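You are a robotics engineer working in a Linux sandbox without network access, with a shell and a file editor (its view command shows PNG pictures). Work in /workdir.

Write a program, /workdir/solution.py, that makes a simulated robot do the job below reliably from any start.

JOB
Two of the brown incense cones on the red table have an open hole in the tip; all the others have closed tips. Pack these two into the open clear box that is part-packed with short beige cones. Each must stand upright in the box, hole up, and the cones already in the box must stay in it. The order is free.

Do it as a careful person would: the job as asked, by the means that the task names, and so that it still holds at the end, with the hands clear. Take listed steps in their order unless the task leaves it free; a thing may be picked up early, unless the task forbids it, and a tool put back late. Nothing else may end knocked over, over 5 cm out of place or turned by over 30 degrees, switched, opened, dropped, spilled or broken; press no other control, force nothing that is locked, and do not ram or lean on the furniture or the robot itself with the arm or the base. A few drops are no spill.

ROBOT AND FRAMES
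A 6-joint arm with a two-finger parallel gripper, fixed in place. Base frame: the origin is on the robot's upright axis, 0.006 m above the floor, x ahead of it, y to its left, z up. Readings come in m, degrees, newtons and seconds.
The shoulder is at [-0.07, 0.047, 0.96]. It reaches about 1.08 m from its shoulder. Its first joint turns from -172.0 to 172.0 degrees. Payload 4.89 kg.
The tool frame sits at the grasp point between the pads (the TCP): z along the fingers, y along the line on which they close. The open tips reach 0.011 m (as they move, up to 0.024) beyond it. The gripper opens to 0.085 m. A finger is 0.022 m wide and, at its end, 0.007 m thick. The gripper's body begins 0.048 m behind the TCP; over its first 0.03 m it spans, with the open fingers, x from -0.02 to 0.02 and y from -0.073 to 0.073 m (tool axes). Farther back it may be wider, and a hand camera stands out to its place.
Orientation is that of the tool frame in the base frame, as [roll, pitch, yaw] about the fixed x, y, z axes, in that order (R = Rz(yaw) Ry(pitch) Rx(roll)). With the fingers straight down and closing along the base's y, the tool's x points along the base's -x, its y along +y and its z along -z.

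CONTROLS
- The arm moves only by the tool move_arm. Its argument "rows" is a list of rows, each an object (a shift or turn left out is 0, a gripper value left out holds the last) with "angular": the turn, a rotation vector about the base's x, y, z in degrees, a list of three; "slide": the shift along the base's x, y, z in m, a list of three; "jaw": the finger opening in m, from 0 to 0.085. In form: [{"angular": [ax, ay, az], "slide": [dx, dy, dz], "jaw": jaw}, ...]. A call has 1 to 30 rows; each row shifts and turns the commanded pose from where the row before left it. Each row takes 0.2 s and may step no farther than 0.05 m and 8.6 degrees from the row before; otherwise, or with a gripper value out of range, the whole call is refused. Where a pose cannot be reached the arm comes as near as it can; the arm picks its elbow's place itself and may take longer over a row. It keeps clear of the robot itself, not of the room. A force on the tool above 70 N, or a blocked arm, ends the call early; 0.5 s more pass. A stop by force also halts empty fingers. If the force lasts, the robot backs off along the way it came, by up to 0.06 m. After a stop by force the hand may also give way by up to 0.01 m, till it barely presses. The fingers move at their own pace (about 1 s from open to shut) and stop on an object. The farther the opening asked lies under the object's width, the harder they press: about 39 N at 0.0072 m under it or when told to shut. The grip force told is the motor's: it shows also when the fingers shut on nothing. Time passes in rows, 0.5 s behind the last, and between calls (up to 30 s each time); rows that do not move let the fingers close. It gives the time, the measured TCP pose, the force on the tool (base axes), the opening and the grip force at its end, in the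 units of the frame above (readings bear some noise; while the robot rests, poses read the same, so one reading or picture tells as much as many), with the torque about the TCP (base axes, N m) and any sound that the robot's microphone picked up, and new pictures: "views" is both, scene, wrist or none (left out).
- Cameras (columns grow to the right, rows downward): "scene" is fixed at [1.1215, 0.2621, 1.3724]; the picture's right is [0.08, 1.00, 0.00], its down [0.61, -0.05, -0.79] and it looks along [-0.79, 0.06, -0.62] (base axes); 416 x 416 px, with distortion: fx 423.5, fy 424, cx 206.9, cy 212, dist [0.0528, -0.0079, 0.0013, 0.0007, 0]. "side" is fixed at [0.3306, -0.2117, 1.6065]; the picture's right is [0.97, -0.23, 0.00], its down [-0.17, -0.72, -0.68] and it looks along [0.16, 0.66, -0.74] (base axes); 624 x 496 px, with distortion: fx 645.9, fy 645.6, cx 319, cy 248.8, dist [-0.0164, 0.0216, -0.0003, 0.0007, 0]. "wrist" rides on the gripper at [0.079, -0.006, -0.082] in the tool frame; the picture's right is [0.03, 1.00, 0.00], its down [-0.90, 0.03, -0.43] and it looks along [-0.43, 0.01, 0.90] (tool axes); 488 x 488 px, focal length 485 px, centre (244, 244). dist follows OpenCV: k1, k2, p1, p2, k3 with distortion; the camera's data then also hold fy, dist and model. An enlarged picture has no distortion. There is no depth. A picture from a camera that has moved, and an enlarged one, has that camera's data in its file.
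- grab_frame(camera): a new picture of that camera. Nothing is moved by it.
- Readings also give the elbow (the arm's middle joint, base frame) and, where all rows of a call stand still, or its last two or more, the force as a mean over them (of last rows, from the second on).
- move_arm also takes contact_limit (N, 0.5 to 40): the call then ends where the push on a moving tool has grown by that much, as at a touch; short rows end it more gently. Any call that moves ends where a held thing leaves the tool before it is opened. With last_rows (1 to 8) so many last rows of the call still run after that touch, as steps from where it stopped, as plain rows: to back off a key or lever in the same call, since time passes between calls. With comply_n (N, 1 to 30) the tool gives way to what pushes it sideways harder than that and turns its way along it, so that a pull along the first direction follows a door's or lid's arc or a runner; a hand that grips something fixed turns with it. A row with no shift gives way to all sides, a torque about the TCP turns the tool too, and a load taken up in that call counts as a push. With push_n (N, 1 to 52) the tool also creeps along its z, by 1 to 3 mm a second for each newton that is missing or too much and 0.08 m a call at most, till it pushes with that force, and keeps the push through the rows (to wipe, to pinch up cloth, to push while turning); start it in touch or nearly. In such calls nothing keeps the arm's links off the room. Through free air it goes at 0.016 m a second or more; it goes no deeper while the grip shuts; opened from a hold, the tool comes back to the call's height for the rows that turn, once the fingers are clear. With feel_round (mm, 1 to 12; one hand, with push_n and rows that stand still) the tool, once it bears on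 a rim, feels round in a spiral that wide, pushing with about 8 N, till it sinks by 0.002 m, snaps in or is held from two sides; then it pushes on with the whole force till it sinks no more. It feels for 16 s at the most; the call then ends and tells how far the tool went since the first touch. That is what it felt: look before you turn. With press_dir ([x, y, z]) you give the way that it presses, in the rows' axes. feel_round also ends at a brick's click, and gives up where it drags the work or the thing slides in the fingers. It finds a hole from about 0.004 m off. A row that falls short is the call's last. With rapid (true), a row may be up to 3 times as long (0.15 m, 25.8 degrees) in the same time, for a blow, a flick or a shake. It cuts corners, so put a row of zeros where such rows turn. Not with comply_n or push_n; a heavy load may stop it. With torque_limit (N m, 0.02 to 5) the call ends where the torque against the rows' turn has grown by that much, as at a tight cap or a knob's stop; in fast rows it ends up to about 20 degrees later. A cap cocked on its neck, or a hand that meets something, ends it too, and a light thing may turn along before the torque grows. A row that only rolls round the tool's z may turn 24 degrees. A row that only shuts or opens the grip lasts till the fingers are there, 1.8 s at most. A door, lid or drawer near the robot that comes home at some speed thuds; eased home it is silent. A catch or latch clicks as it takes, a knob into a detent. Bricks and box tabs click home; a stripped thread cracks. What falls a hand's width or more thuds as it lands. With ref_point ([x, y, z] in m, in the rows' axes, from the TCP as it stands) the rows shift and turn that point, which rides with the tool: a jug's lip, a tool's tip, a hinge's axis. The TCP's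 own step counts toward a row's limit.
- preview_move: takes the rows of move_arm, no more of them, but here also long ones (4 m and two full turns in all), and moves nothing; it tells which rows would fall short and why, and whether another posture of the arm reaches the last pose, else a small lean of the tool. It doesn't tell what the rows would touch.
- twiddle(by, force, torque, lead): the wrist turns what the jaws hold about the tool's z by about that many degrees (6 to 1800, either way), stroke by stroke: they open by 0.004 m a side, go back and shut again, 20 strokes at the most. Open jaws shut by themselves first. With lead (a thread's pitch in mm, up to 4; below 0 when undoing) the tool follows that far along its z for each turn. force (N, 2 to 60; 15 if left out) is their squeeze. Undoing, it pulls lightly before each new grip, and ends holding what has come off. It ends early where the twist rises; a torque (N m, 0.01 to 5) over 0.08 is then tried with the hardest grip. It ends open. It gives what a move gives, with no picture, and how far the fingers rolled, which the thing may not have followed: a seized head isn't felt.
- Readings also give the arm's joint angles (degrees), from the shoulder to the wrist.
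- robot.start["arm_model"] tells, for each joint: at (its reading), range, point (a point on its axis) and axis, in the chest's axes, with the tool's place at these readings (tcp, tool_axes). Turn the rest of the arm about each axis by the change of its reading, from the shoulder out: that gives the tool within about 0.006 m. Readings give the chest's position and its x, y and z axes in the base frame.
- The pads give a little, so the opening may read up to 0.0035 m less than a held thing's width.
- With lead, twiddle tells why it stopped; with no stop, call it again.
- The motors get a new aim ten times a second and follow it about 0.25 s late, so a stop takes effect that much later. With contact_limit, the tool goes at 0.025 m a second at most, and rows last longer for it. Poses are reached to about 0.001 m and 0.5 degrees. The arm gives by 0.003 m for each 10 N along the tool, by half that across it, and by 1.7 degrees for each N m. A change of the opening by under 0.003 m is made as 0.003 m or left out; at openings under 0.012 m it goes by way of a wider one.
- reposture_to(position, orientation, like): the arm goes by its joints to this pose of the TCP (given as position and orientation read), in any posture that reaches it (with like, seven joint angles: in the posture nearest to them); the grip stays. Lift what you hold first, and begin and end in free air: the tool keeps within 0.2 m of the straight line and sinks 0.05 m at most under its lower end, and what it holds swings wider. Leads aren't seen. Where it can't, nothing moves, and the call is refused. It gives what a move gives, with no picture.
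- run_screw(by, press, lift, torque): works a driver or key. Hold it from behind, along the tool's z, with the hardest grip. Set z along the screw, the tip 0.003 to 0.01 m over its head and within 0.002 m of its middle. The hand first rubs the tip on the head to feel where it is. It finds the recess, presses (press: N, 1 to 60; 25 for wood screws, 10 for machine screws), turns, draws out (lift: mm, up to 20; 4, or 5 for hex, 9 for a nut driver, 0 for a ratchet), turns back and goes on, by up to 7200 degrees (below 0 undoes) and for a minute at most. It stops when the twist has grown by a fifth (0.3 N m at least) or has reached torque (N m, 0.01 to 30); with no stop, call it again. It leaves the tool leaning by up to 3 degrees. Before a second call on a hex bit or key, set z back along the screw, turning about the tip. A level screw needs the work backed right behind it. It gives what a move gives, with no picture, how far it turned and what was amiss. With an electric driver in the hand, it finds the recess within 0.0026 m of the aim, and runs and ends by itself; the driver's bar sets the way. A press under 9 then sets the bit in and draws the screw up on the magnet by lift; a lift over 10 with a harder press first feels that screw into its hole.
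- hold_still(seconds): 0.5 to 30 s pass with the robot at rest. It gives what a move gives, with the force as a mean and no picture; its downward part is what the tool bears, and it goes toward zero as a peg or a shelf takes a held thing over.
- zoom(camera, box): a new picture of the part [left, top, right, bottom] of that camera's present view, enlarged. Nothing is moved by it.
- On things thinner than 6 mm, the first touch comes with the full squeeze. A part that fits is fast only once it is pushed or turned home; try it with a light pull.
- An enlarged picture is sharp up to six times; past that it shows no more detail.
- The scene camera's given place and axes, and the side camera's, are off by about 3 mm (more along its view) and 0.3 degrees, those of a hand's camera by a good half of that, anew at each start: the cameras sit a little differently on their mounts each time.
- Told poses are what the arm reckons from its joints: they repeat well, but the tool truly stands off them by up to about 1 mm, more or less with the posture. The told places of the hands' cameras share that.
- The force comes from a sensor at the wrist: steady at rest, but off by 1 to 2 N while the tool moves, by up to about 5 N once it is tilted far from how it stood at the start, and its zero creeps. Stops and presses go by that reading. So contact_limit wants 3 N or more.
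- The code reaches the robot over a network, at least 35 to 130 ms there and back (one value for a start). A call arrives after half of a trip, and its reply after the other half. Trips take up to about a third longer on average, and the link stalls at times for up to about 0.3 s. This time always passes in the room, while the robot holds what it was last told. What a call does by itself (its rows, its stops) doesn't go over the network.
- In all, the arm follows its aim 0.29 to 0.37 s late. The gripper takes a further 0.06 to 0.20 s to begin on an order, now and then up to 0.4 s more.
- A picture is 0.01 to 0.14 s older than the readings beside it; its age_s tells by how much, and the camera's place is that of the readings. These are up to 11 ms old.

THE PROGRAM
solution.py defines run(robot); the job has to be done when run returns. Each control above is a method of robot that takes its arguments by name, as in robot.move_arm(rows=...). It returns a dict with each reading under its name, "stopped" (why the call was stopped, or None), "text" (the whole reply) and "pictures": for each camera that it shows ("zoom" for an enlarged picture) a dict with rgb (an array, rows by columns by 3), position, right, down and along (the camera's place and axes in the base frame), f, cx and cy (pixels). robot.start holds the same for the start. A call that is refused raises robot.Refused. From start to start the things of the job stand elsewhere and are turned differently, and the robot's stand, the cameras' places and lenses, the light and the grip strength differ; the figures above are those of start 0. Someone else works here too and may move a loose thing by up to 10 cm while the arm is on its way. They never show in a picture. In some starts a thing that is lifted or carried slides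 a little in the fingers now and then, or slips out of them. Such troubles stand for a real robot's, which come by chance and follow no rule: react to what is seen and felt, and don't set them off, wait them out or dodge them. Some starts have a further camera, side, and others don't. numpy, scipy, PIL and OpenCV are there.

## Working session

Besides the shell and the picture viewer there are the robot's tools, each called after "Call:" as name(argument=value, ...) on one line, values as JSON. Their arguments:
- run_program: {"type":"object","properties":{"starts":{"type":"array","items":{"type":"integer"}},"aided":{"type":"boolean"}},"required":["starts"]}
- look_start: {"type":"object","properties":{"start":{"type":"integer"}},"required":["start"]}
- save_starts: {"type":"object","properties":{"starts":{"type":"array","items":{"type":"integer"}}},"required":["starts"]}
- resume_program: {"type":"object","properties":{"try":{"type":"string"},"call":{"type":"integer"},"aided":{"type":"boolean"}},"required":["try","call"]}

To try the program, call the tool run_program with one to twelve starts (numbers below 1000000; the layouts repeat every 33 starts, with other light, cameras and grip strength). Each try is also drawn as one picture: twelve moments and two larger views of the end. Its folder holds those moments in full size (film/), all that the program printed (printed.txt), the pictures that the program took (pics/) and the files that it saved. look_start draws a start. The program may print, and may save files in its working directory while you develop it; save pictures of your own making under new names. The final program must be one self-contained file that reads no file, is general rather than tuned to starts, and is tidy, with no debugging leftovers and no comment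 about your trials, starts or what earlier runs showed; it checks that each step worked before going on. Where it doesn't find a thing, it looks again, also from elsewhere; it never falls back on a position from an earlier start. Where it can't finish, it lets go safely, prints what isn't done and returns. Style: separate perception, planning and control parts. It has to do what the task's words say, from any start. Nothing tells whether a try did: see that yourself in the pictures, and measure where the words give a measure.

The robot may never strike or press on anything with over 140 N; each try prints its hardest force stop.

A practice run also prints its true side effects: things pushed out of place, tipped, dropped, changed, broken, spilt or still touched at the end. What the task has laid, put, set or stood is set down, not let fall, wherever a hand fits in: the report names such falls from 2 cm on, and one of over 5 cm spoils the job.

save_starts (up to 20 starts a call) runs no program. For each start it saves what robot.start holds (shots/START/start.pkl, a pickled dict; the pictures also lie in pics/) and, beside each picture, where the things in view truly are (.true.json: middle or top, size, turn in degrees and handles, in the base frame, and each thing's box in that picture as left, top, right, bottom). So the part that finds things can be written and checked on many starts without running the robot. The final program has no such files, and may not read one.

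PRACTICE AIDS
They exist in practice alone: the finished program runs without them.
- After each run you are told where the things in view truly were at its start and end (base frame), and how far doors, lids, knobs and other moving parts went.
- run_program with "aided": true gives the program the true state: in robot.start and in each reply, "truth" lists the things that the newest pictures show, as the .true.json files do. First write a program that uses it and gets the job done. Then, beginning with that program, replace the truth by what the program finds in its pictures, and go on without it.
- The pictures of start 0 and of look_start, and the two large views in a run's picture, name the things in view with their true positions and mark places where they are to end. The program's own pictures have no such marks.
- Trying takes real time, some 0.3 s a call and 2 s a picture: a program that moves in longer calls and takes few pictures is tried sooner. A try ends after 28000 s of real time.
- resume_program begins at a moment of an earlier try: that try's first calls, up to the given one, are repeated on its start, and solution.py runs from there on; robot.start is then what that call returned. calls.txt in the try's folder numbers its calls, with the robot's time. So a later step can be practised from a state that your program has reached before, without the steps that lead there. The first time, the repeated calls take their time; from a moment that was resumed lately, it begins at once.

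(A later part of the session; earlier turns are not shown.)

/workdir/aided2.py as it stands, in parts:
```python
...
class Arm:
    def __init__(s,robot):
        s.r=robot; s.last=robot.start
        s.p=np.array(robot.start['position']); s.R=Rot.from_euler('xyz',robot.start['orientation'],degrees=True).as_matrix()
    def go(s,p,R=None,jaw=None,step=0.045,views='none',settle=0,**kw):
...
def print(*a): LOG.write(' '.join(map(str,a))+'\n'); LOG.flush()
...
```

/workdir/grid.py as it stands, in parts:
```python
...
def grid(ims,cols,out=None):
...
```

Call:
resume_program(try="006_start20", call=11, aided=true)

```text
start 20: the program ran to its end; ended at 30 s after 5 calls; force stops 0; side effects: none; picture: runs/008_start20/film.png
truly, at the start (base frame, m): dark hollow-tipped incense cone middle [0.205, 0.578, 0.786], turned 140.0 degrees; open box top [0.598, 0.337, 0.768], turned -28.0 degrees; dark hollow-tipped incense cone middle [0.311, 0.509, 0.789], turned 171.0 degrees; mottled tan incense cone middle [0.399, 0.428, 0.782], turned -22.0 degrees; mottled tan incense cone middle [0.377, 0.497, 0.782], turned -89.0 degrees; mottled tan incense cone middle [0.43, 0.511, 0.787], turned -40.0 degrees; mottled tan incense cone middle [0.413, 0.526, 0.782], turned -40.0 degrees; pale slim incense cone middle [0.352, 0.567, 0.784], turned -53.0 degrees; mottled tan incense cone middle [0.46, 0.471, 0.782], turned -40.0 degrees; mottled tan incense cone middle [0.448, 0.497, 0.782], turned -40.0 degrees; mottled tan incense cone middle [0.406, 0.554, 0.782], turned -59.0 degrees; mottled tan incense cone middle [0.474, 0.453, 0.787], turned -40.0 degrees; mottled tan incense cone middle [0.434, 0.535, 0.782], turned -40.0 degrees; mottled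 tan incense cone middle [0.45, 0.52, 0.782], turned -40.0 degrees; mottled tan incense cone middle [0.469, 0.491, 0.782], turned -40.0 degrees; mottled tan incense cone middle [0.483, 0.475, 0.787], turned -40.0 degrees
truly, at the end (base frame, m): dark hollow-tipped incense cone middle [0.205, 0.579, 0.786], turned 144.0 degrees; open box top [0.598, 0.337, 0.768], turned -28.0 degrees; dark hollow-tipped incense cone middle [0.311, 0.509, 0.789], turned 171.0 degrees; pale slim incense cone middle [0.264, 0.654, 0.786], turned -40.0 degrees; pale slim incense cone middle [0.285, 0.636, 0.784], turned -40.0 degrees; pale slim incense cone middle [0.285, 0.659, 0.784], turned -40.0 degrees; pale slim incense cone middle [0.31, 0.627, 0.784], turned -40.0 degrees; pale slim incense cone middle [0.303, 0.647, 0.784], turned -40.0 degrees; pale slim incense cone middle [0.28, 0.68, 0.784], turned -40.0 degrees; pale slim incense cone middle [0.332, 0.628, 0.784], turned -40.0 degrees; pale slim incense cone middle [0.302, 0.674, 0.784], turned -40.0 degrees; pale slim incense cone middle [0.324, 0.648, 0.784], turned -40.0 degrees; pale slim incense cone middle [0.352, 0.567, 0.784], turned -53.0 degrees; pale slim incense cone middle [0.296, 0.695, 0.784], turned -40.0 degrees; pale slim incense cone middle [0.323, 0.669, 0.784], turned -40.0 degrees; pale slim incense cone middle [0.345, 0.645, 0.784], turned -40.0 degrees
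down 22.5 [0.2043, 0.5779, 0.804] 0.0324 0.0 None [0.205, 0.578, 0.786] 0
grip 24.9 [0.2056, 0.5786, 0.8044] 0.02 30.1 None [0.207, 0.579, 0.786] 1
ease 26.2 [0.205, 0.5777, 0.8043] 0.02 18.7 None [0.206, 0.578, 0.786] 1
lift 27.7 [0.2051, 0.5779, 0.8682] 0.0164 0.1 stopped in row 5: the held thing left th [0.205, 0.579, 0.786] 0
then 29.6 [0.2051, 0.5779, 0.8684] 0.0164 0.1 None [0.205, 0.579, 0.786] 0
```

```bash
cd /workdir; cat > data.py <<'E'
import pickle,glob
def runs():
    for f in sorted(glob.glob('runs/00[56]_*/probe.pkl')):
        yield int(f.split('start')[1].split('/')[0]), pickle.load(open(f,'rb'))
E
python3 - <<'E'
from data import *; from grid import grid; import cv2
D=dict(runs())
def g(s,tag,k=0): return cv2.resize([r for t,r in D[s] if t==tag][k]['pictures']['wrist']['rgb'][...,::-1],(366,366),interpolation=cv2.INTER_AREA)
grid([g(4,'high',1),g(7,'high',1),g(10,'high',2),g(25,'survey',1),g(9,'pre',1),g(9,'down',1),g(18,'over',1),g(12,'over',0),g(1,'touch'),g(12,'end'),g(20,'hover'),g(8,'survey',0)],4,'my/g.png')
E
```

```text
(no output)
```

View /workdir/my/g.png

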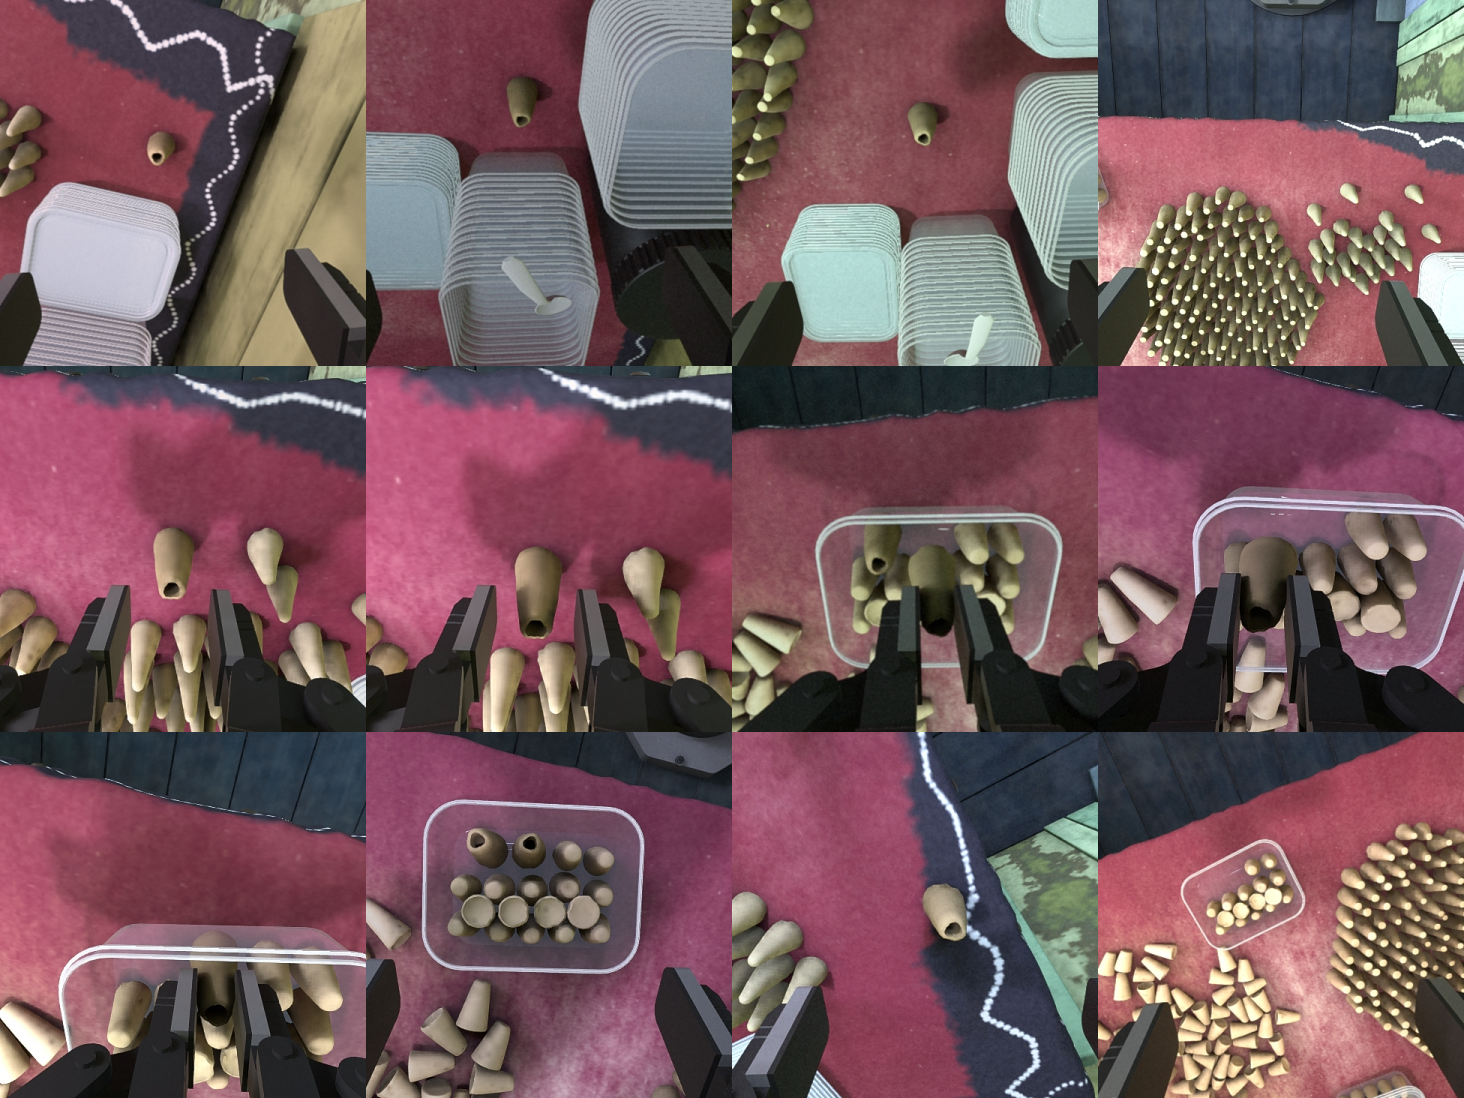

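```bash
cd /workdir; python3 - <<'E'
from data import *; from grid import grid; import cv2, numpy as np
ims=[]
for s,o in runs():
    P=np.concatenate([cv2.GaussianBlur(r['pictures']['wrist']['rgb'].astype('f4'),(0,0),1).reshape(-1,3) for t,r in o if t=='survey'])
    P=P[(P.max(1)<250)&(P.max(1)>25)]
    L=np.log(P+6); a=L[:,0]-L[:,1]; b=L[:,1]-L[:,2]
    H=np.histogram2d(-b,a,bins=[300,300],range=[[-.9,.9],[-.6,1.2]])[0]
    im=cv2.applyColorMap(np.clip(np.log1p(H)*38,0,255).astype('u1'),cv2.COLORMAP_JET)
    for t in np.arange(-.6,1.3,.3):
        cv2.line(im,(int((t+.6)/.006),0),(int((t+.6)/.006),300),(255,255,255) if abs(t)<.01 else (90,90,90),1); cv2.line(im,(0,int((t+.9)/.006)),(300,int((t+.9)/.006)),(255,255,255) if abs(t)<.01 else (90,90,90),1)
    cv2.putText(im,str(s),(5,20),0,.6,(255,255,255),2); ims.append(im)
grid(ims,5,'my/g.png')
E
```

```text
(no output)
```

View /workdir/my/g.png

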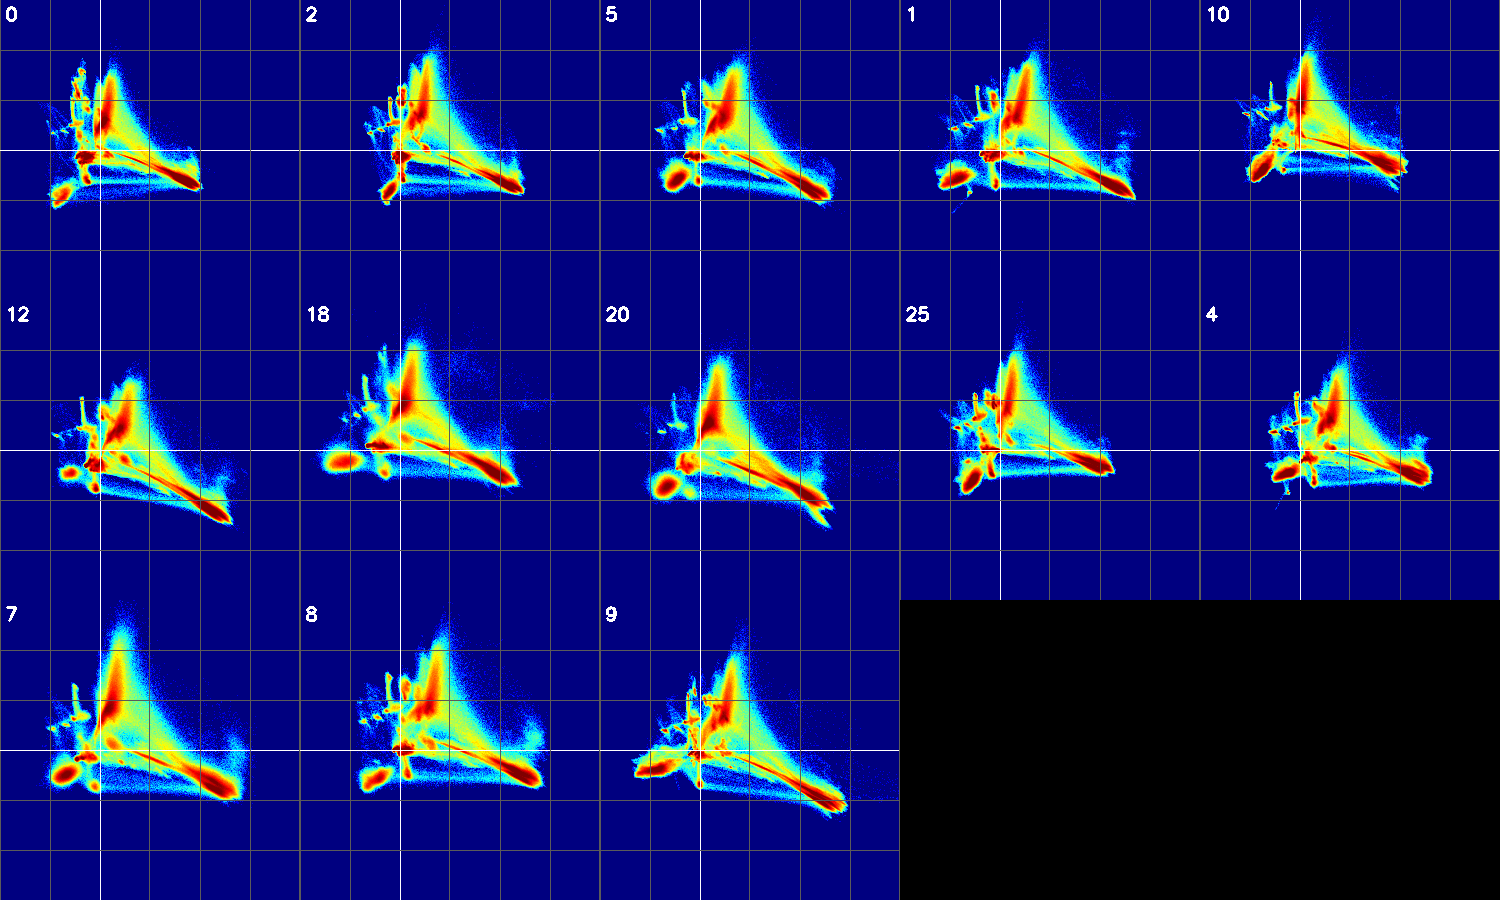

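```bash
cd /workdir; mkdir -p src; cat > src/a_geometry.py <<'E'
"""Pack the two hollow-tipped incense cones upright into the open, part-packed box.

The file has five parts: geometry, perception (pictures to things), planning
(things to hand poses), control (poses to robot calls) and the job itself.
Lengths are in metres and angles in degrees, in the robot's base frame.
"""
from dataclasses import dataclass, replace
from itertools import product

import cv2
import numpy as np
from scipy import ndimage
from scipy.optimize import least_squares
from scipy.spatial.transform import Rotation

UP = np.array([0.0, 0.0, 1.0])

# Nominal sizes of the things; the fits refine them.
USUAL_TABLE_HEIGHT = 0.76      # only aims the first looks
CONE_LENGTH = 0.043
CONE_BASE_RADIUS = 0.0118
CONE_TIP_RADIUS = 0.0062
SIDE_SLOPE = 7.5               # rise of a standing cone's flank for each step inward
LOW_THINGS = 0.048             # no cone is taller
TALL_THINGS = 0.16             # nothing on the table is taller
PACKED_HEIGHT = 0.035          # the short beige cones
RIM_HALF = np.array([0.0612, 0.0467])
RIM_CORNER = 0.020
RIM_HEIGHT = 0.0435
FLOOR_HALF = np.array([0.053, 0.0385])
FLOOR_CORNER = 0.012
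FLOOR_THICKNESS = 0.002

# The hand.
FULL_OPENING = 0.085
PAD_HALF_WIDTH = 0.011


# --------------------------------------------------------------------------
# Geometry
# --------------------------------------------------------------------------

def unit(vector):
    return vector / np.linalg.norm(vector, axis=-1, keepdims=True)


def direction(angle):
    """Level unit vector(s) at a bearing."""
    a = np.radians(angle)
    return np.stack([np.cos(a), np.sin(a), np.zeros_like(a)], axis=-1)


def bearing(vector):
    return float(np.degrees(np.arctan2(vector[1], vector[0])))


def wrap(angle, about=0.0):
    return (angle - about + 180.0) % 360.0 - 180.0 + about


def turn(rotation_vector):
    return cv2.Rodrigues(np.radians(np.asarray(rotation_vector, float)))[0]


def level_distance(a, b):
    return float(np.hypot(a[0] - b[0], a[1] - b[1]))


def at_height(point, z):
    return np.array([point[0], point[1], z])


@dataclass(frozen=True, eq=False)
class Pose:
    """A hand pose: fingers down, camera looking toward `heading`, then tipped by `lean`.

    The heading is not wrapped, so it also says which way round the wrist goes.
    """
    point: np.ndarray
    heading: float
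    lean: np.ndarray           # level rotation vector

    @staticmethod
    def from_reading(reading, near_heading):
        axes = Rotation.from_euler("xyz", reading["orientation"], degrees=True).as_matrix()
        hinge = np.cross(-UP, axes[:, 2])
        sine = np.linalg.norm(hinge)
        lean = hinge / max(sine, 1e-9) * np.degrees(np.arctan2(sine, -axes[2, 2]))
        heading = bearing(-turn(-lean) @ axes[:, 0])
        return Pose(np.array(reading["position"], float), wrap(heading, near_heading), lean)

    @staticmethod
    def tilted(point, heading, tilt, ahead=0.0):
        """Tipped about the closing line (camera side up for tilt > 0), `point` lying `ahead` of the TCP."""
        pose = Pose(np.asarray(point, float), heading, tilt * direction(heading + 90.0))
        return pose.shifted(-ahead * pose.axes[:, 2])

    @property
    def axes(self):
        return turn(self.lean) @ turn(self.heading * UP) @ np.diag([-1.0, 1.0, -1.0])

    def shifted(self, shift):
        return replace(self, point=self.point + shift)

    def toward(self, other, share):
        return Pose(self.point + share * (other.point - self.point),
                    self.heading + share * (other.heading - self.heading),
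                    self.lean + share * (other.lean - self.lean))

    def to_base(self, tool_points):
        return self.point + tool_points @ self.axes.T


def tip_reach(opening):
    """How far the finger tips stand beyond the TCP."""
    return float(np.interp(opening, [0.0, 0.02, 0.04, 0.06, FULL_OPENING],
                           [0.0243, 0.0243, 0.0228, 0.0195, 0.011]))


def finger_blocks(opening):
    """The moving parts of the hand as (low, high) corners of blocks in the tool frame."""
    half, tip = opening / 2, tip_reach(opening)
    sections = [(PAD_HALF_WIDTH, half, half + 0.007, 0.0, 0.038),          # pad
                (0.007, half + 0.007, half + 0.0135, 0.0065, 0.040),       # its backing
                (0.018, half, half + 0.016, 0.036, 0.075),                 # inner link
                (0.008, half, half + 0.031, 0.041, 0.056),                 # outer link
                (0.008, half, min(half + 0.040, 0.075), 0.056, 0.072),
                (0.008, half, min(half + 0.049, 0.075), 0.072, 0.086),
                (0.008, half, min(half + 0.056, 0.072), 0.086, 0.106)]
    blocks = []
    for width, inner, outer, near, far in sections:
        blocks.append(((-width, inner, tip - far), (width, outer, tip - near)))
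        blocks.append(((-width, -outer, tip - far), (width, -inner, tip - near)))
    return blocks


class Grid:
    """A level raster; its rows run along y and its columns along x."""

    def __init__(self, low, high, cell):
        self.low, self.cell = np.array(low[:2], float), cell
        self.x, self.y = np.meshgrid(np.arange(low[0], high[0], cell), np.arange(low[1], high[1], cell))

    @staticmethod
    def around(centre, radius, cell):
        return Grid(centre[:2] - radius, centre[:2] + radius, cell)

    def points(self, z):
        return np.dstack([self.x, self.y, np.full_like(self.x, z)])

    def point(self, index, z):
        return np.array([self.x[index], self.y[index], z])

    def indices(self, points):
        cells = np.rint((points[..., :2] - self.low) / self.cell).astype(int)
        rows, columns = self.x.shape
        return np.clip(cells[..., 1], 0, rows - 1), np.clip(cells[..., 0], 0, columns - 1)

    def depth_inside(self, mask):
        """Distance from each cell of the mask to its outline; zero outside it."""
        steps = cv2.distanceTransform(mask.astype(np.uint8), cv2.DIST_L2, cv2.DIST_MASK_PRECISE)
        return np.clip((steps - 0.5) * self.cell, 0.0, 1.0)

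    def distance_to(self, mask):
        """Distance to the mask's outline, negative inside it."""
        return self.depth_inside(~mask) - self.depth_inside(mask)

    def peaks(self, score, least, apart):
        """Indices of the local maxima of a score, best first."""
        size = 2 * int(apart / self.cell) + 1
        tops = (score >= least) & (score == ndimage.maximum_filter(score, size))
        found = []
        for index in sorted(zip(*np.nonzero(tops)), key=lambda i: -score[i]):
            if all(level_distance(index, other) * self.cell > apart for other in found):
                found.append(index)
        return found


@dataclass(frozen=True, eq=False)
class Cone:
    """A cut-off cone, from the middle of its base to the middle of its tip."""
    base: np.ndarray
    tip: np.ndarray
    base_radius: float = CONE_BASE_RADIUS
    tip_radius: float = CONE_TIP_RADIUS

    @property
    def length(self):
        return float(np.linalg.norm(self.tip - self.base))

    @property
    def axis(self):
        return unit(self.tip - self.base)

    @property
    def middle(self):
        return (self.base + self.tip) / 2

    @property
    def slant(self):
        return float(np.degrees(np.arccos(np.clip(self.axis[2], -1.0, 1.0))))

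    def below_tip(self, depth):
        return self.tip - depth * self.axis

    def radius(self, depth):
        return self.tip_radius + (self.base_radius - self.tip_radius) * depth / self.length

    def carried(self, start, end):
        """The cone after the hand has taken it from one pose to another."""
        base, tip = end.to_base((np.array([self.base, self.tip]) - start.point) @ start.axes)
        return replace(self, base=base, tip=tip)

    def surface(self, shares, angles, across):
        """Points at shares of the length and angles (radians, from `across`) round the axis."""
        first = unit(across - (across @ self.axis) * self.axis)
        outward = np.outer(np.cos(angles), first) + np.outer(np.sin(angles), np.cross(self.axis, first))
        radii = self.base_radius + shares * (self.tip_radius - self.base_radius)
        return self.base + np.outer(shares, self.tip - self.base) + radii[:, None] * outward


@dataclass(frozen=True, eq=False)
class Box:
    """The open box, by the middle of its rim."""
    centre: np.ndarray
    yaw: float
    scale: float = 1.0

    def rim(self, count=96):
        """Points round the rim, and the outward directions there."""
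        normals = direction(np.linspace(0.0, 90.0, 16) + 90.0 * np.arange(4)[:, None])
        corners = np.array([[1, 1, 0], [-1, 1, 0], [-1, -1, 0], [1, -1, 0]]) * np.append(RIM_HALF - RIM_CORNER, 0)
        loop = np.concatenate([corners[:, None] + RIM_CORNER * normals, normals], axis=2).reshape(-1, 6)
        loop = np.vstack([loop, loop[0]])
        along = np.append(0.0, np.cumsum(np.linalg.norm(np.diff(loop[:, :3], axis=0), axis=1)))
        stations = np.linspace(0.0, along[-1], count, endpoint=False)
        even = np.column_stack([np.interp(stations, along, column) for column in loop.T])
        axes = turn(self.yaw * UP)
        return self.centre + self.scale * even[:, :3] @ axes.T, even[:, 3:] @ axes.T

    def beyond_floor(self, points):
        """Level distance from the floor's outline, negative inside it."""
        local = ((points - self.centre) @ turn(self.yaw * UP))[..., :2]
        over = np.abs(local) - self.scale * FLOOR_HALF + FLOOR_CORNER
        return np.linalg.norm(np.maximum(over, 0.0), axis=-1) + np.minimum(over.max(axis=-1), 0.0) - FLOOR_CORNER


E
cat > src/b_perception.py <<'E'
# --------------------------------------------------------------------------
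# Perception
# --------------------------------------------------------------------------

UNSEEN, CLOTH, DARK, TAN, OTHER = range(5)


def log_chroma(rgb):
    """Redness and yellowness of each pixel, nearly free of shading."""
    logs = np.log(rgb + 6.0)
    return logs[..., 0] - logs[..., 1], logs[..., 1] - logs[..., 2]


def disc(diameter):
    size = 2 * int(diameter / 2) + 1
    return cv2.getStructuringElement(cv2.MORPH_ELLIPSE, (size, size))


def sample(image, pixels, outside=0.0):
    """Image values at (column, row) places; class pictures are not interpolated."""
    mode = cv2.INTER_NEAREST if image.dtype == np.uint8 else cv2.INTER_LINEAR
    places = np.clip(pixels, -9, 9999).astype(np.float32).reshape(len(pixels), -1, 2)
    values = cv2.remap(image, places, None, mode, borderValue=outside)
    return values.reshape(pixels.shape[:-1] + image.shape[2:])


class Calibration:
    """What is learnt about a camera in a run: its colour cast and its error on the mount."""

    def __init__(self):
        self.white = np.array([-0.04, -0.03])
        self.mount = np.zeros(6)       # shift and turn, in the tool frame

    def balance(self, pictures):
        """Takes the colour cast from the cones, which make up most of what is yellowish."""
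        rgb = np.concatenate([picture[::3, ::3].reshape(-1, 3) for picture in pictures])
        red, yellow = log_chroma(rgb[(rgb.max(axis=1) > 50) & (rgb.max(axis=1) < 245)])
        for _ in range(3):
            cones = (yellow - self.white[1] > 0.14) & (np.abs(red - self.white[0] - 0.16) < 0.15)
            if cones.sum() > 1000:
                self.white = np.array([np.median(red[cones]) - 0.145, np.percentile(yellow[cones], 25) - 0.26])


class View:
    """A picture with its camera and, for the hand's camera, the hand's pose and opening."""

    def __init__(self, picture, calibration, pose=None, opening=None):
        self.rgb = cv2.GaussianBlur(np.asarray(picture["rgb"], np.float32), (0, 0), 0.7)
        self.told_origin = np.array(picture["position"], float)
        self.told_axes = np.array([picture["right"], picture["down"], picture["along"]], float)
        self.focal = np.array([picture["f"], picture.get("fy", picture["f"])], float)
        self.centre = np.array([picture["cx"], picture["cy"]], float)
        self.distortion = np.array(picture.get("dist", [0.0, 0.0]), float)[:2]
        self.calibration, self.pose = calibration, pose
        self.tool_axes = pose.axes if pose else np.eye(3)
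        self.open_sight = self._sight_past_fingers(opening)
        self._classes = (None, None)

    @property
    def origin(self):
        return self.told_origin + self.tool_axes @ self.calibration.mount[:3]

    @property
    def axes(self):
        return self.told_axes @ turn(self.tool_axes @ self.calibration.mount[3:]).T

    def project(self, points):
        local = (points - self.origin) @ self.axes.T
        flat = local[..., :2] / np.maximum(local[..., 2:], 1e-3)
        if self.distortion.any():
            square = np.minimum((flat ** 2).sum(axis=-1, keepdims=True), 1.0)
            flat = flat * (1 + self.distortion[0] * square + self.distortion[1] * square ** 2)
        return flat * self.focal + self.centre

    def on_plane(self, pixels, z):
        """Where the rays of these pixels meet a level plane."""
        flat = (np.asarray(pixels, float) - self.centre) / self.focal
        flat = flat / (1 + self.distortion[0] * (flat ** 2).sum(axis=-1, keepdims=True))
        rays = flat @ self.axes[:2] + self.axes[2]
        return self.origin + rays * (z - self.origin[2]) / np.minimum(rays[..., 2:], -1e-3)

    def pixels_per_metre(self, z):
        return self.focal[0] / (self.origin[2] - z)

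    def chroma(self):
        red, yellow = log_chroma(self.rgb)
        white = self.calibration.white.astype(np.float32)
        return red - white[0], yellow - white[1]

    @property
    def classes(self):
        """Each pixel's material: red cloth, dark border or floor, cone, or something else."""
        white = tuple(self.calibration.white)
        if self._classes[0] != white:
            red, yellow = self.chroma()
            light = self.rgb.mean(axis=2)
            plain_cloth = light[red > 0.45]
            cloth_light = np.median(plain_cloth) if plain_cloth.size > 500 else np.median(light)
            classes = np.full(light.shape, OTHER, np.uint8)
            bluish = cv2.GaussianBlur(red + yellow, (0, 0), 1.5) < -0.07
            classes[bluish & (light < 0.95 * cloth_light)] = DARK
            classes[red > 0.22] = CLOTH
            classes[(yellow > 0.13) & (red < 0.5)] = TAN
            classes[~self.open_sight] = UNSEEN
            self._classes = (white, classes)
        return self._classes[1]

    def classes_at(self, points):
        return sample(self.classes, self.project(points))

    def footprint(self, z, cell, widest=42.0):
        """A raster over the part of a level plane that is seen steeply enough."""
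        rows, columns = self.rgb.shape[:2]
        corners = self.on_plane([[0, 0], [columns, 0], [0, rows], [columns, rows]], z)[:, :2]
        reach = (self.origin[2] - z) * np.tan(np.radians(widest))
        corners = np.clip(corners, self.origin[:2] - reach, self.origin[:2] + reach)
        return Grid(corners.min(axis=0) - 0.01, corners.max(axis=0) + 0.01, cell)

    def _sight_past_fingers(self, opening):
        hidden = np.zeros(self.rgb.shape[:2], np.uint8)
        if self.pose:
            for low, high in finger_blocks(opening):
                corners = np.array(list(product(*zip(np.array(low) - 0.0025, np.array(high) + 0.0025))))
                pixels = np.clip(self.project(self.pose.to_base(corners)), -20000, 20000)
                cv2.fillConvexPoly(hidden, cv2.convexHull(pixels.astype(np.int32)), 1)
        return hidden == 0


def find_holes(view, z, grid=None, least=0.25):
    """Dark spots ringed all round by a cone's colour, at tip height: (place, contrast), best first."""
    grid = grid or view.footprint(z, 0.0007)
    pixels = view.project(grid.points(z))
    light = sample(np.log(view.rgb[..., :2].mean(axis=2) + 8.0), pixels)
    classes = sample(view.classes, pixels)
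    red, yellow = (cv2.GaussianBlur(sample(part, pixels), (0, 0), 0.001 / grid.cell) for part in view.chroma())
    tan_light = np.where(classes == TAN, light, np.float32(0))
    half = int(0.007 / grid.cell) + 1
    ring = []
    for spoke in direction(np.arange(0.0, 360.0, 22.5))[:, :2] / grid.cell:
        stroke = np.zeros((2 * half + 1, 2 * half + 1), np.uint8)
        ends = [tuple(int(round(v)) for v in half + spoke * radius) for radius in (0.003, 0.0065)]
        ring.append(cv2.dilate(tan_light, cv2.line(stroke, *ends, 1)))
    contrast = np.partition(ring, 1, axis=0)[1] - cv2.GaussianBlur(light, (0, 0), 0.001 / grid.cell)
    contrast[(classes == UNSEEN) | (red - yellow > 0.3)] = 0.0      # cloth seen between cones
    return [(grid.point(index, z), float(contrast[index])) for index in grid.peaks(contrast, least, 0.008)]


def rim_lines(view, z):
    """How much each pixel stands out as part of a thin, whitish line."""
    blue = np.log(view.rgb[..., 1:].min(axis=2) + 8.0)
    lines = cv2.morphologyEx(blue, cv2.MORPH_TOPHAT, disc(0.007 * view.pixels_per_metre(z)))
    return np.where(np.isin(view.classes, (UNSEEN, TAN)), np.float32(0), lines)


def find_boxes(view, z):
    """Rims that hold both cones and a clear sight of the cloth: (box, merit), best first."""
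    grid = view.footprint(z, 0.0015, widest=50.0)
    points = grid.points(z)
    lines = np.clip(sample(rim_lines(view, z), view.project(points)) / 0.15 - 0.8, 0.0, 1.0)
    lines = cv2.GaussianBlur(cv2.dilate(lines, disc(3)), (0, 0), 0.7)
    half = int(0.08 / grid.cell)
    yaws = np.arange(-90.0, 90.0, 3.0)
    scores = []
    for yaw in yaws:
        outline = np.zeros((2 * half + 1, 2 * half + 1), np.float32)
        cells = np.rint(Box(np.zeros(3), yaw).rim()[0] / grid.cell).astype(int) + half
        outline[cells[:, 1], cells[:, 0]] = 1.0
        scores.append(cv2.filter2D(lines, -1, outline / outline.sum(), borderType=cv2.BORDER_CONSTANT))
    score, best_yaw = np.max(scores, axis=0), yaws[np.argmax(scores, axis=0)]
    found = []
    for index in grid.peaks(score, 0.55, 0.03):
        box = Box(grid.point(index, z), float(best_yaw[index]))
        inside = view.classes_at(points[box.beyond_floor(points) < 0.004])
        cones, cloth = np.mean(inside == TAN), np.mean(inside == CLOTH)
        if cones > 0.12 and cloth > 0.12:
            found.append((box, float(score[index] + min(cloth, 0.3))))
    return sorted(found, key=lambda item: -item[1])
E
cat > build.sh <<'E'
cd /workdir; cat src/[a-z]_*.py > sol.py
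E
sh build.sh; cat >> data.py <<'E'
import numpy as np
def views(S,o,tags,cal):
    return [(S.View(r['pictures']['wrist'],cal,S.Pose.from_reading(r,40),r['gripper_width']),r) for t,r in o if t in tags]
def cones(r): return sorted([t for t in r['truth'] if 'hollow' in t['name']],key=lambda t:max(t['size']))
def box(r): return [t for t in r['truth'] if t['name']=='open box'][0]
E
cat > t.py <<'E'
import sol as S, numpy as np, cv2, time
from data import *; from grid import grid
PAL=np.array([[0,0,0],[60,40,160],[120,40,0],[60,200,220],[255,255,255]],'u1'); ims=[]
for s,o in runs():
    cal=S.Calibration(); V=views(S,o,('survey',),cal); cal.balance([V[1][0].rgb]); w1=cal.white; cal.balance([v.rgb for v,r in V[:2]])
    v=V[4][0]; r_,y_=v.chroma(); m=(v.classes==S.OTHER)&(v.rgb.max(2)<245)&(v.rgb.min(2)>110)
    print(s,'white',w1.round(2),cal.white.round(2),'stack',np.median(r_[m]).round(2),np.median(y_[m]).round(2),end=' ')
    good=[];bad=[];bx=[]; t0=time.time()
    for v,r in V+views(S,o,('high',),cal):
        zt=box(r)['top'][2]-.002
        for p,c in S.find_holes(v,zt+.043,least=0.12):
            d=[S.level_distance(p,t['centre']) for t in cones(r)]
            (good if min(d)<.008 else bad).append((int(np.argmin(d)),round(c,2)))
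        for b,m in S.find_boxes(v,zt+.0435): bx.append((round(S.level_distance(b.centre,box(r)['top']),3),round(m,2)))
    print([[c for k,c in good if k==j] for j in (0,1)],'BAD',sorted([c for k,c in bad])[::-1][:4],bx,round(time.time()-t0,1))
    if s in (12,18,7,4):
        ims+=[cv2.resize(PAL[v.classes],(300,300),interpolation=cv2.INTER_AREA) for v in (V[0][0],V[2][0],V[3][0],views(S,o,('box',),cal)[0][0],views(S,o,('high',),cal)[1][0])]
    if s==2:
        v=V[2][0]; n=S.direction(39+90.); print('   wall',v.on_plane([[372,0],[345,130]],-.006)@n, v.on_plane([[455,182],[335,440]],.76)@n)
grid(ims,5,'my/g.png')
E
python3 t.py
```

```text
0 white [-0.11 -0.12] [-0.11 -0.13] stack 0.04 0.08 [[1.58, 1.87, 1.91], [1.82, 1.96, 2.29]] BAD [0.77, 0.75, 0.74, 0.74] [(0.001, 1.25)] 3.2
2 white [-0.01 -0.08] [-0.01 -0.08] stack 0.03 0.04 [[0.63, 0.88, 1.27, 0.92, 1.77], [1.14, 2.11, 2.27]] BAD [0.72, 0.67, 0.63, 0.62] [(0.003, 1.27)] 2.5
   wall [0.40629248 0.45397931] [0.39374766 0.39084945]
5 white [ 0.  -0.1] [-0.01 -0.12] stack -0.07 0.09 [[1.0, 0.83, 1.59], [2.11, 1.51]] BAD [1.03, 0.91, 0.79, 0.69] [(0.003, 1.25)] 2.7
1 white [-0.03 -0.08] [-0.03 -0.09] stack -0.02 0.06 [[2.31], [0.86, 1.6]] BAD [1.48, 1.06, 0.98, 0.92] [(0.003, 1.24)] 3.0
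10 white [-0.14 -0.02] [-0.14 -0.05] stack 0.1 0.09 [[1.72, 1.96, 1.88], [0.7, 1.68]] BAD [0.74, 0.67, 0.66, 0.64] [(0.004, 1.06), (0.003, 1.14)] 2.9
12 white [-0.02 -0.16] [-0.02 -0.18] stack -0.03 0.09 [[1.57, 1.86], [1.59, 2.33, 2.32]] BAD [0.97, 0.92, 0.9, 0.79] [(0.001, 1.18)] 2.6
18 white [-0.12 -0.02] [-0.12 -0.04] stack -0.04 0.06 [[1.15, 1.38], [0.53, 0.37, 1.09]] BAD [1.11, 0.86, 0.78, 0.73] [(0.004, 1.28)] 3.1
20 white [-0.08 -0.13] [-0.08 -0.14] stack 0.03 0.04 [[1.08, 1.66], [1.97, 1.86]] BAD [1.22, 1.01, 0.96, 0.93] [(0.002, 1.24), (0.004, 1.26)] 2.8
25 white [-0.09 -0.04] [-0.09 -0.05] stack 0.08 0.05 [[1.75, 1.22, 1.78], [0.87, 0.68, 1.34]] BAD [0.76, 0.69, 0.61, 0.57] [(0.002, 1.24)] 3.4
4 white [ 0.04 -0.12] [ 0.04 -0.13] stack -0.02 0.07 [[1.08, 1.65, 1.63, 2.02], [0.97, 1.63, 1.95, 1.9, 2.13]] BAD [0.79, 0.66, 0.66, 0.64] [(0.003, 1.27)] 3.6
7 white [-0.08 -0.05] [-0.08 -0.06] stack -0.01 0.01 [[1.3, 1.53], [0.51, 1.22]] BAD [0.83, 0.81, 0.76, 0.69] [(0.0, 1.24)] 2.5
8 white [ 0.04 -0.03] [ 0.04 -0.03] stack -0.03 0.03 [[0.91, 2.02, 2.2, 2.42, 2.19], [0.93, 0.77, 0.78, 1.61]] BAD [0.86, 0.81, 0.76, 0.75] [(0.004, 1.28)] 3.6
9 white [-0.   -0.09] [ 0.  -0.1] stack -0.01 0.08 [[1.5, 1.59], [1.07, 1.85, 2.3, 2.41]] BAD [0.84, 0.77, 0.74, 0.73] [(0.0, 1.22)] 3.1
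```

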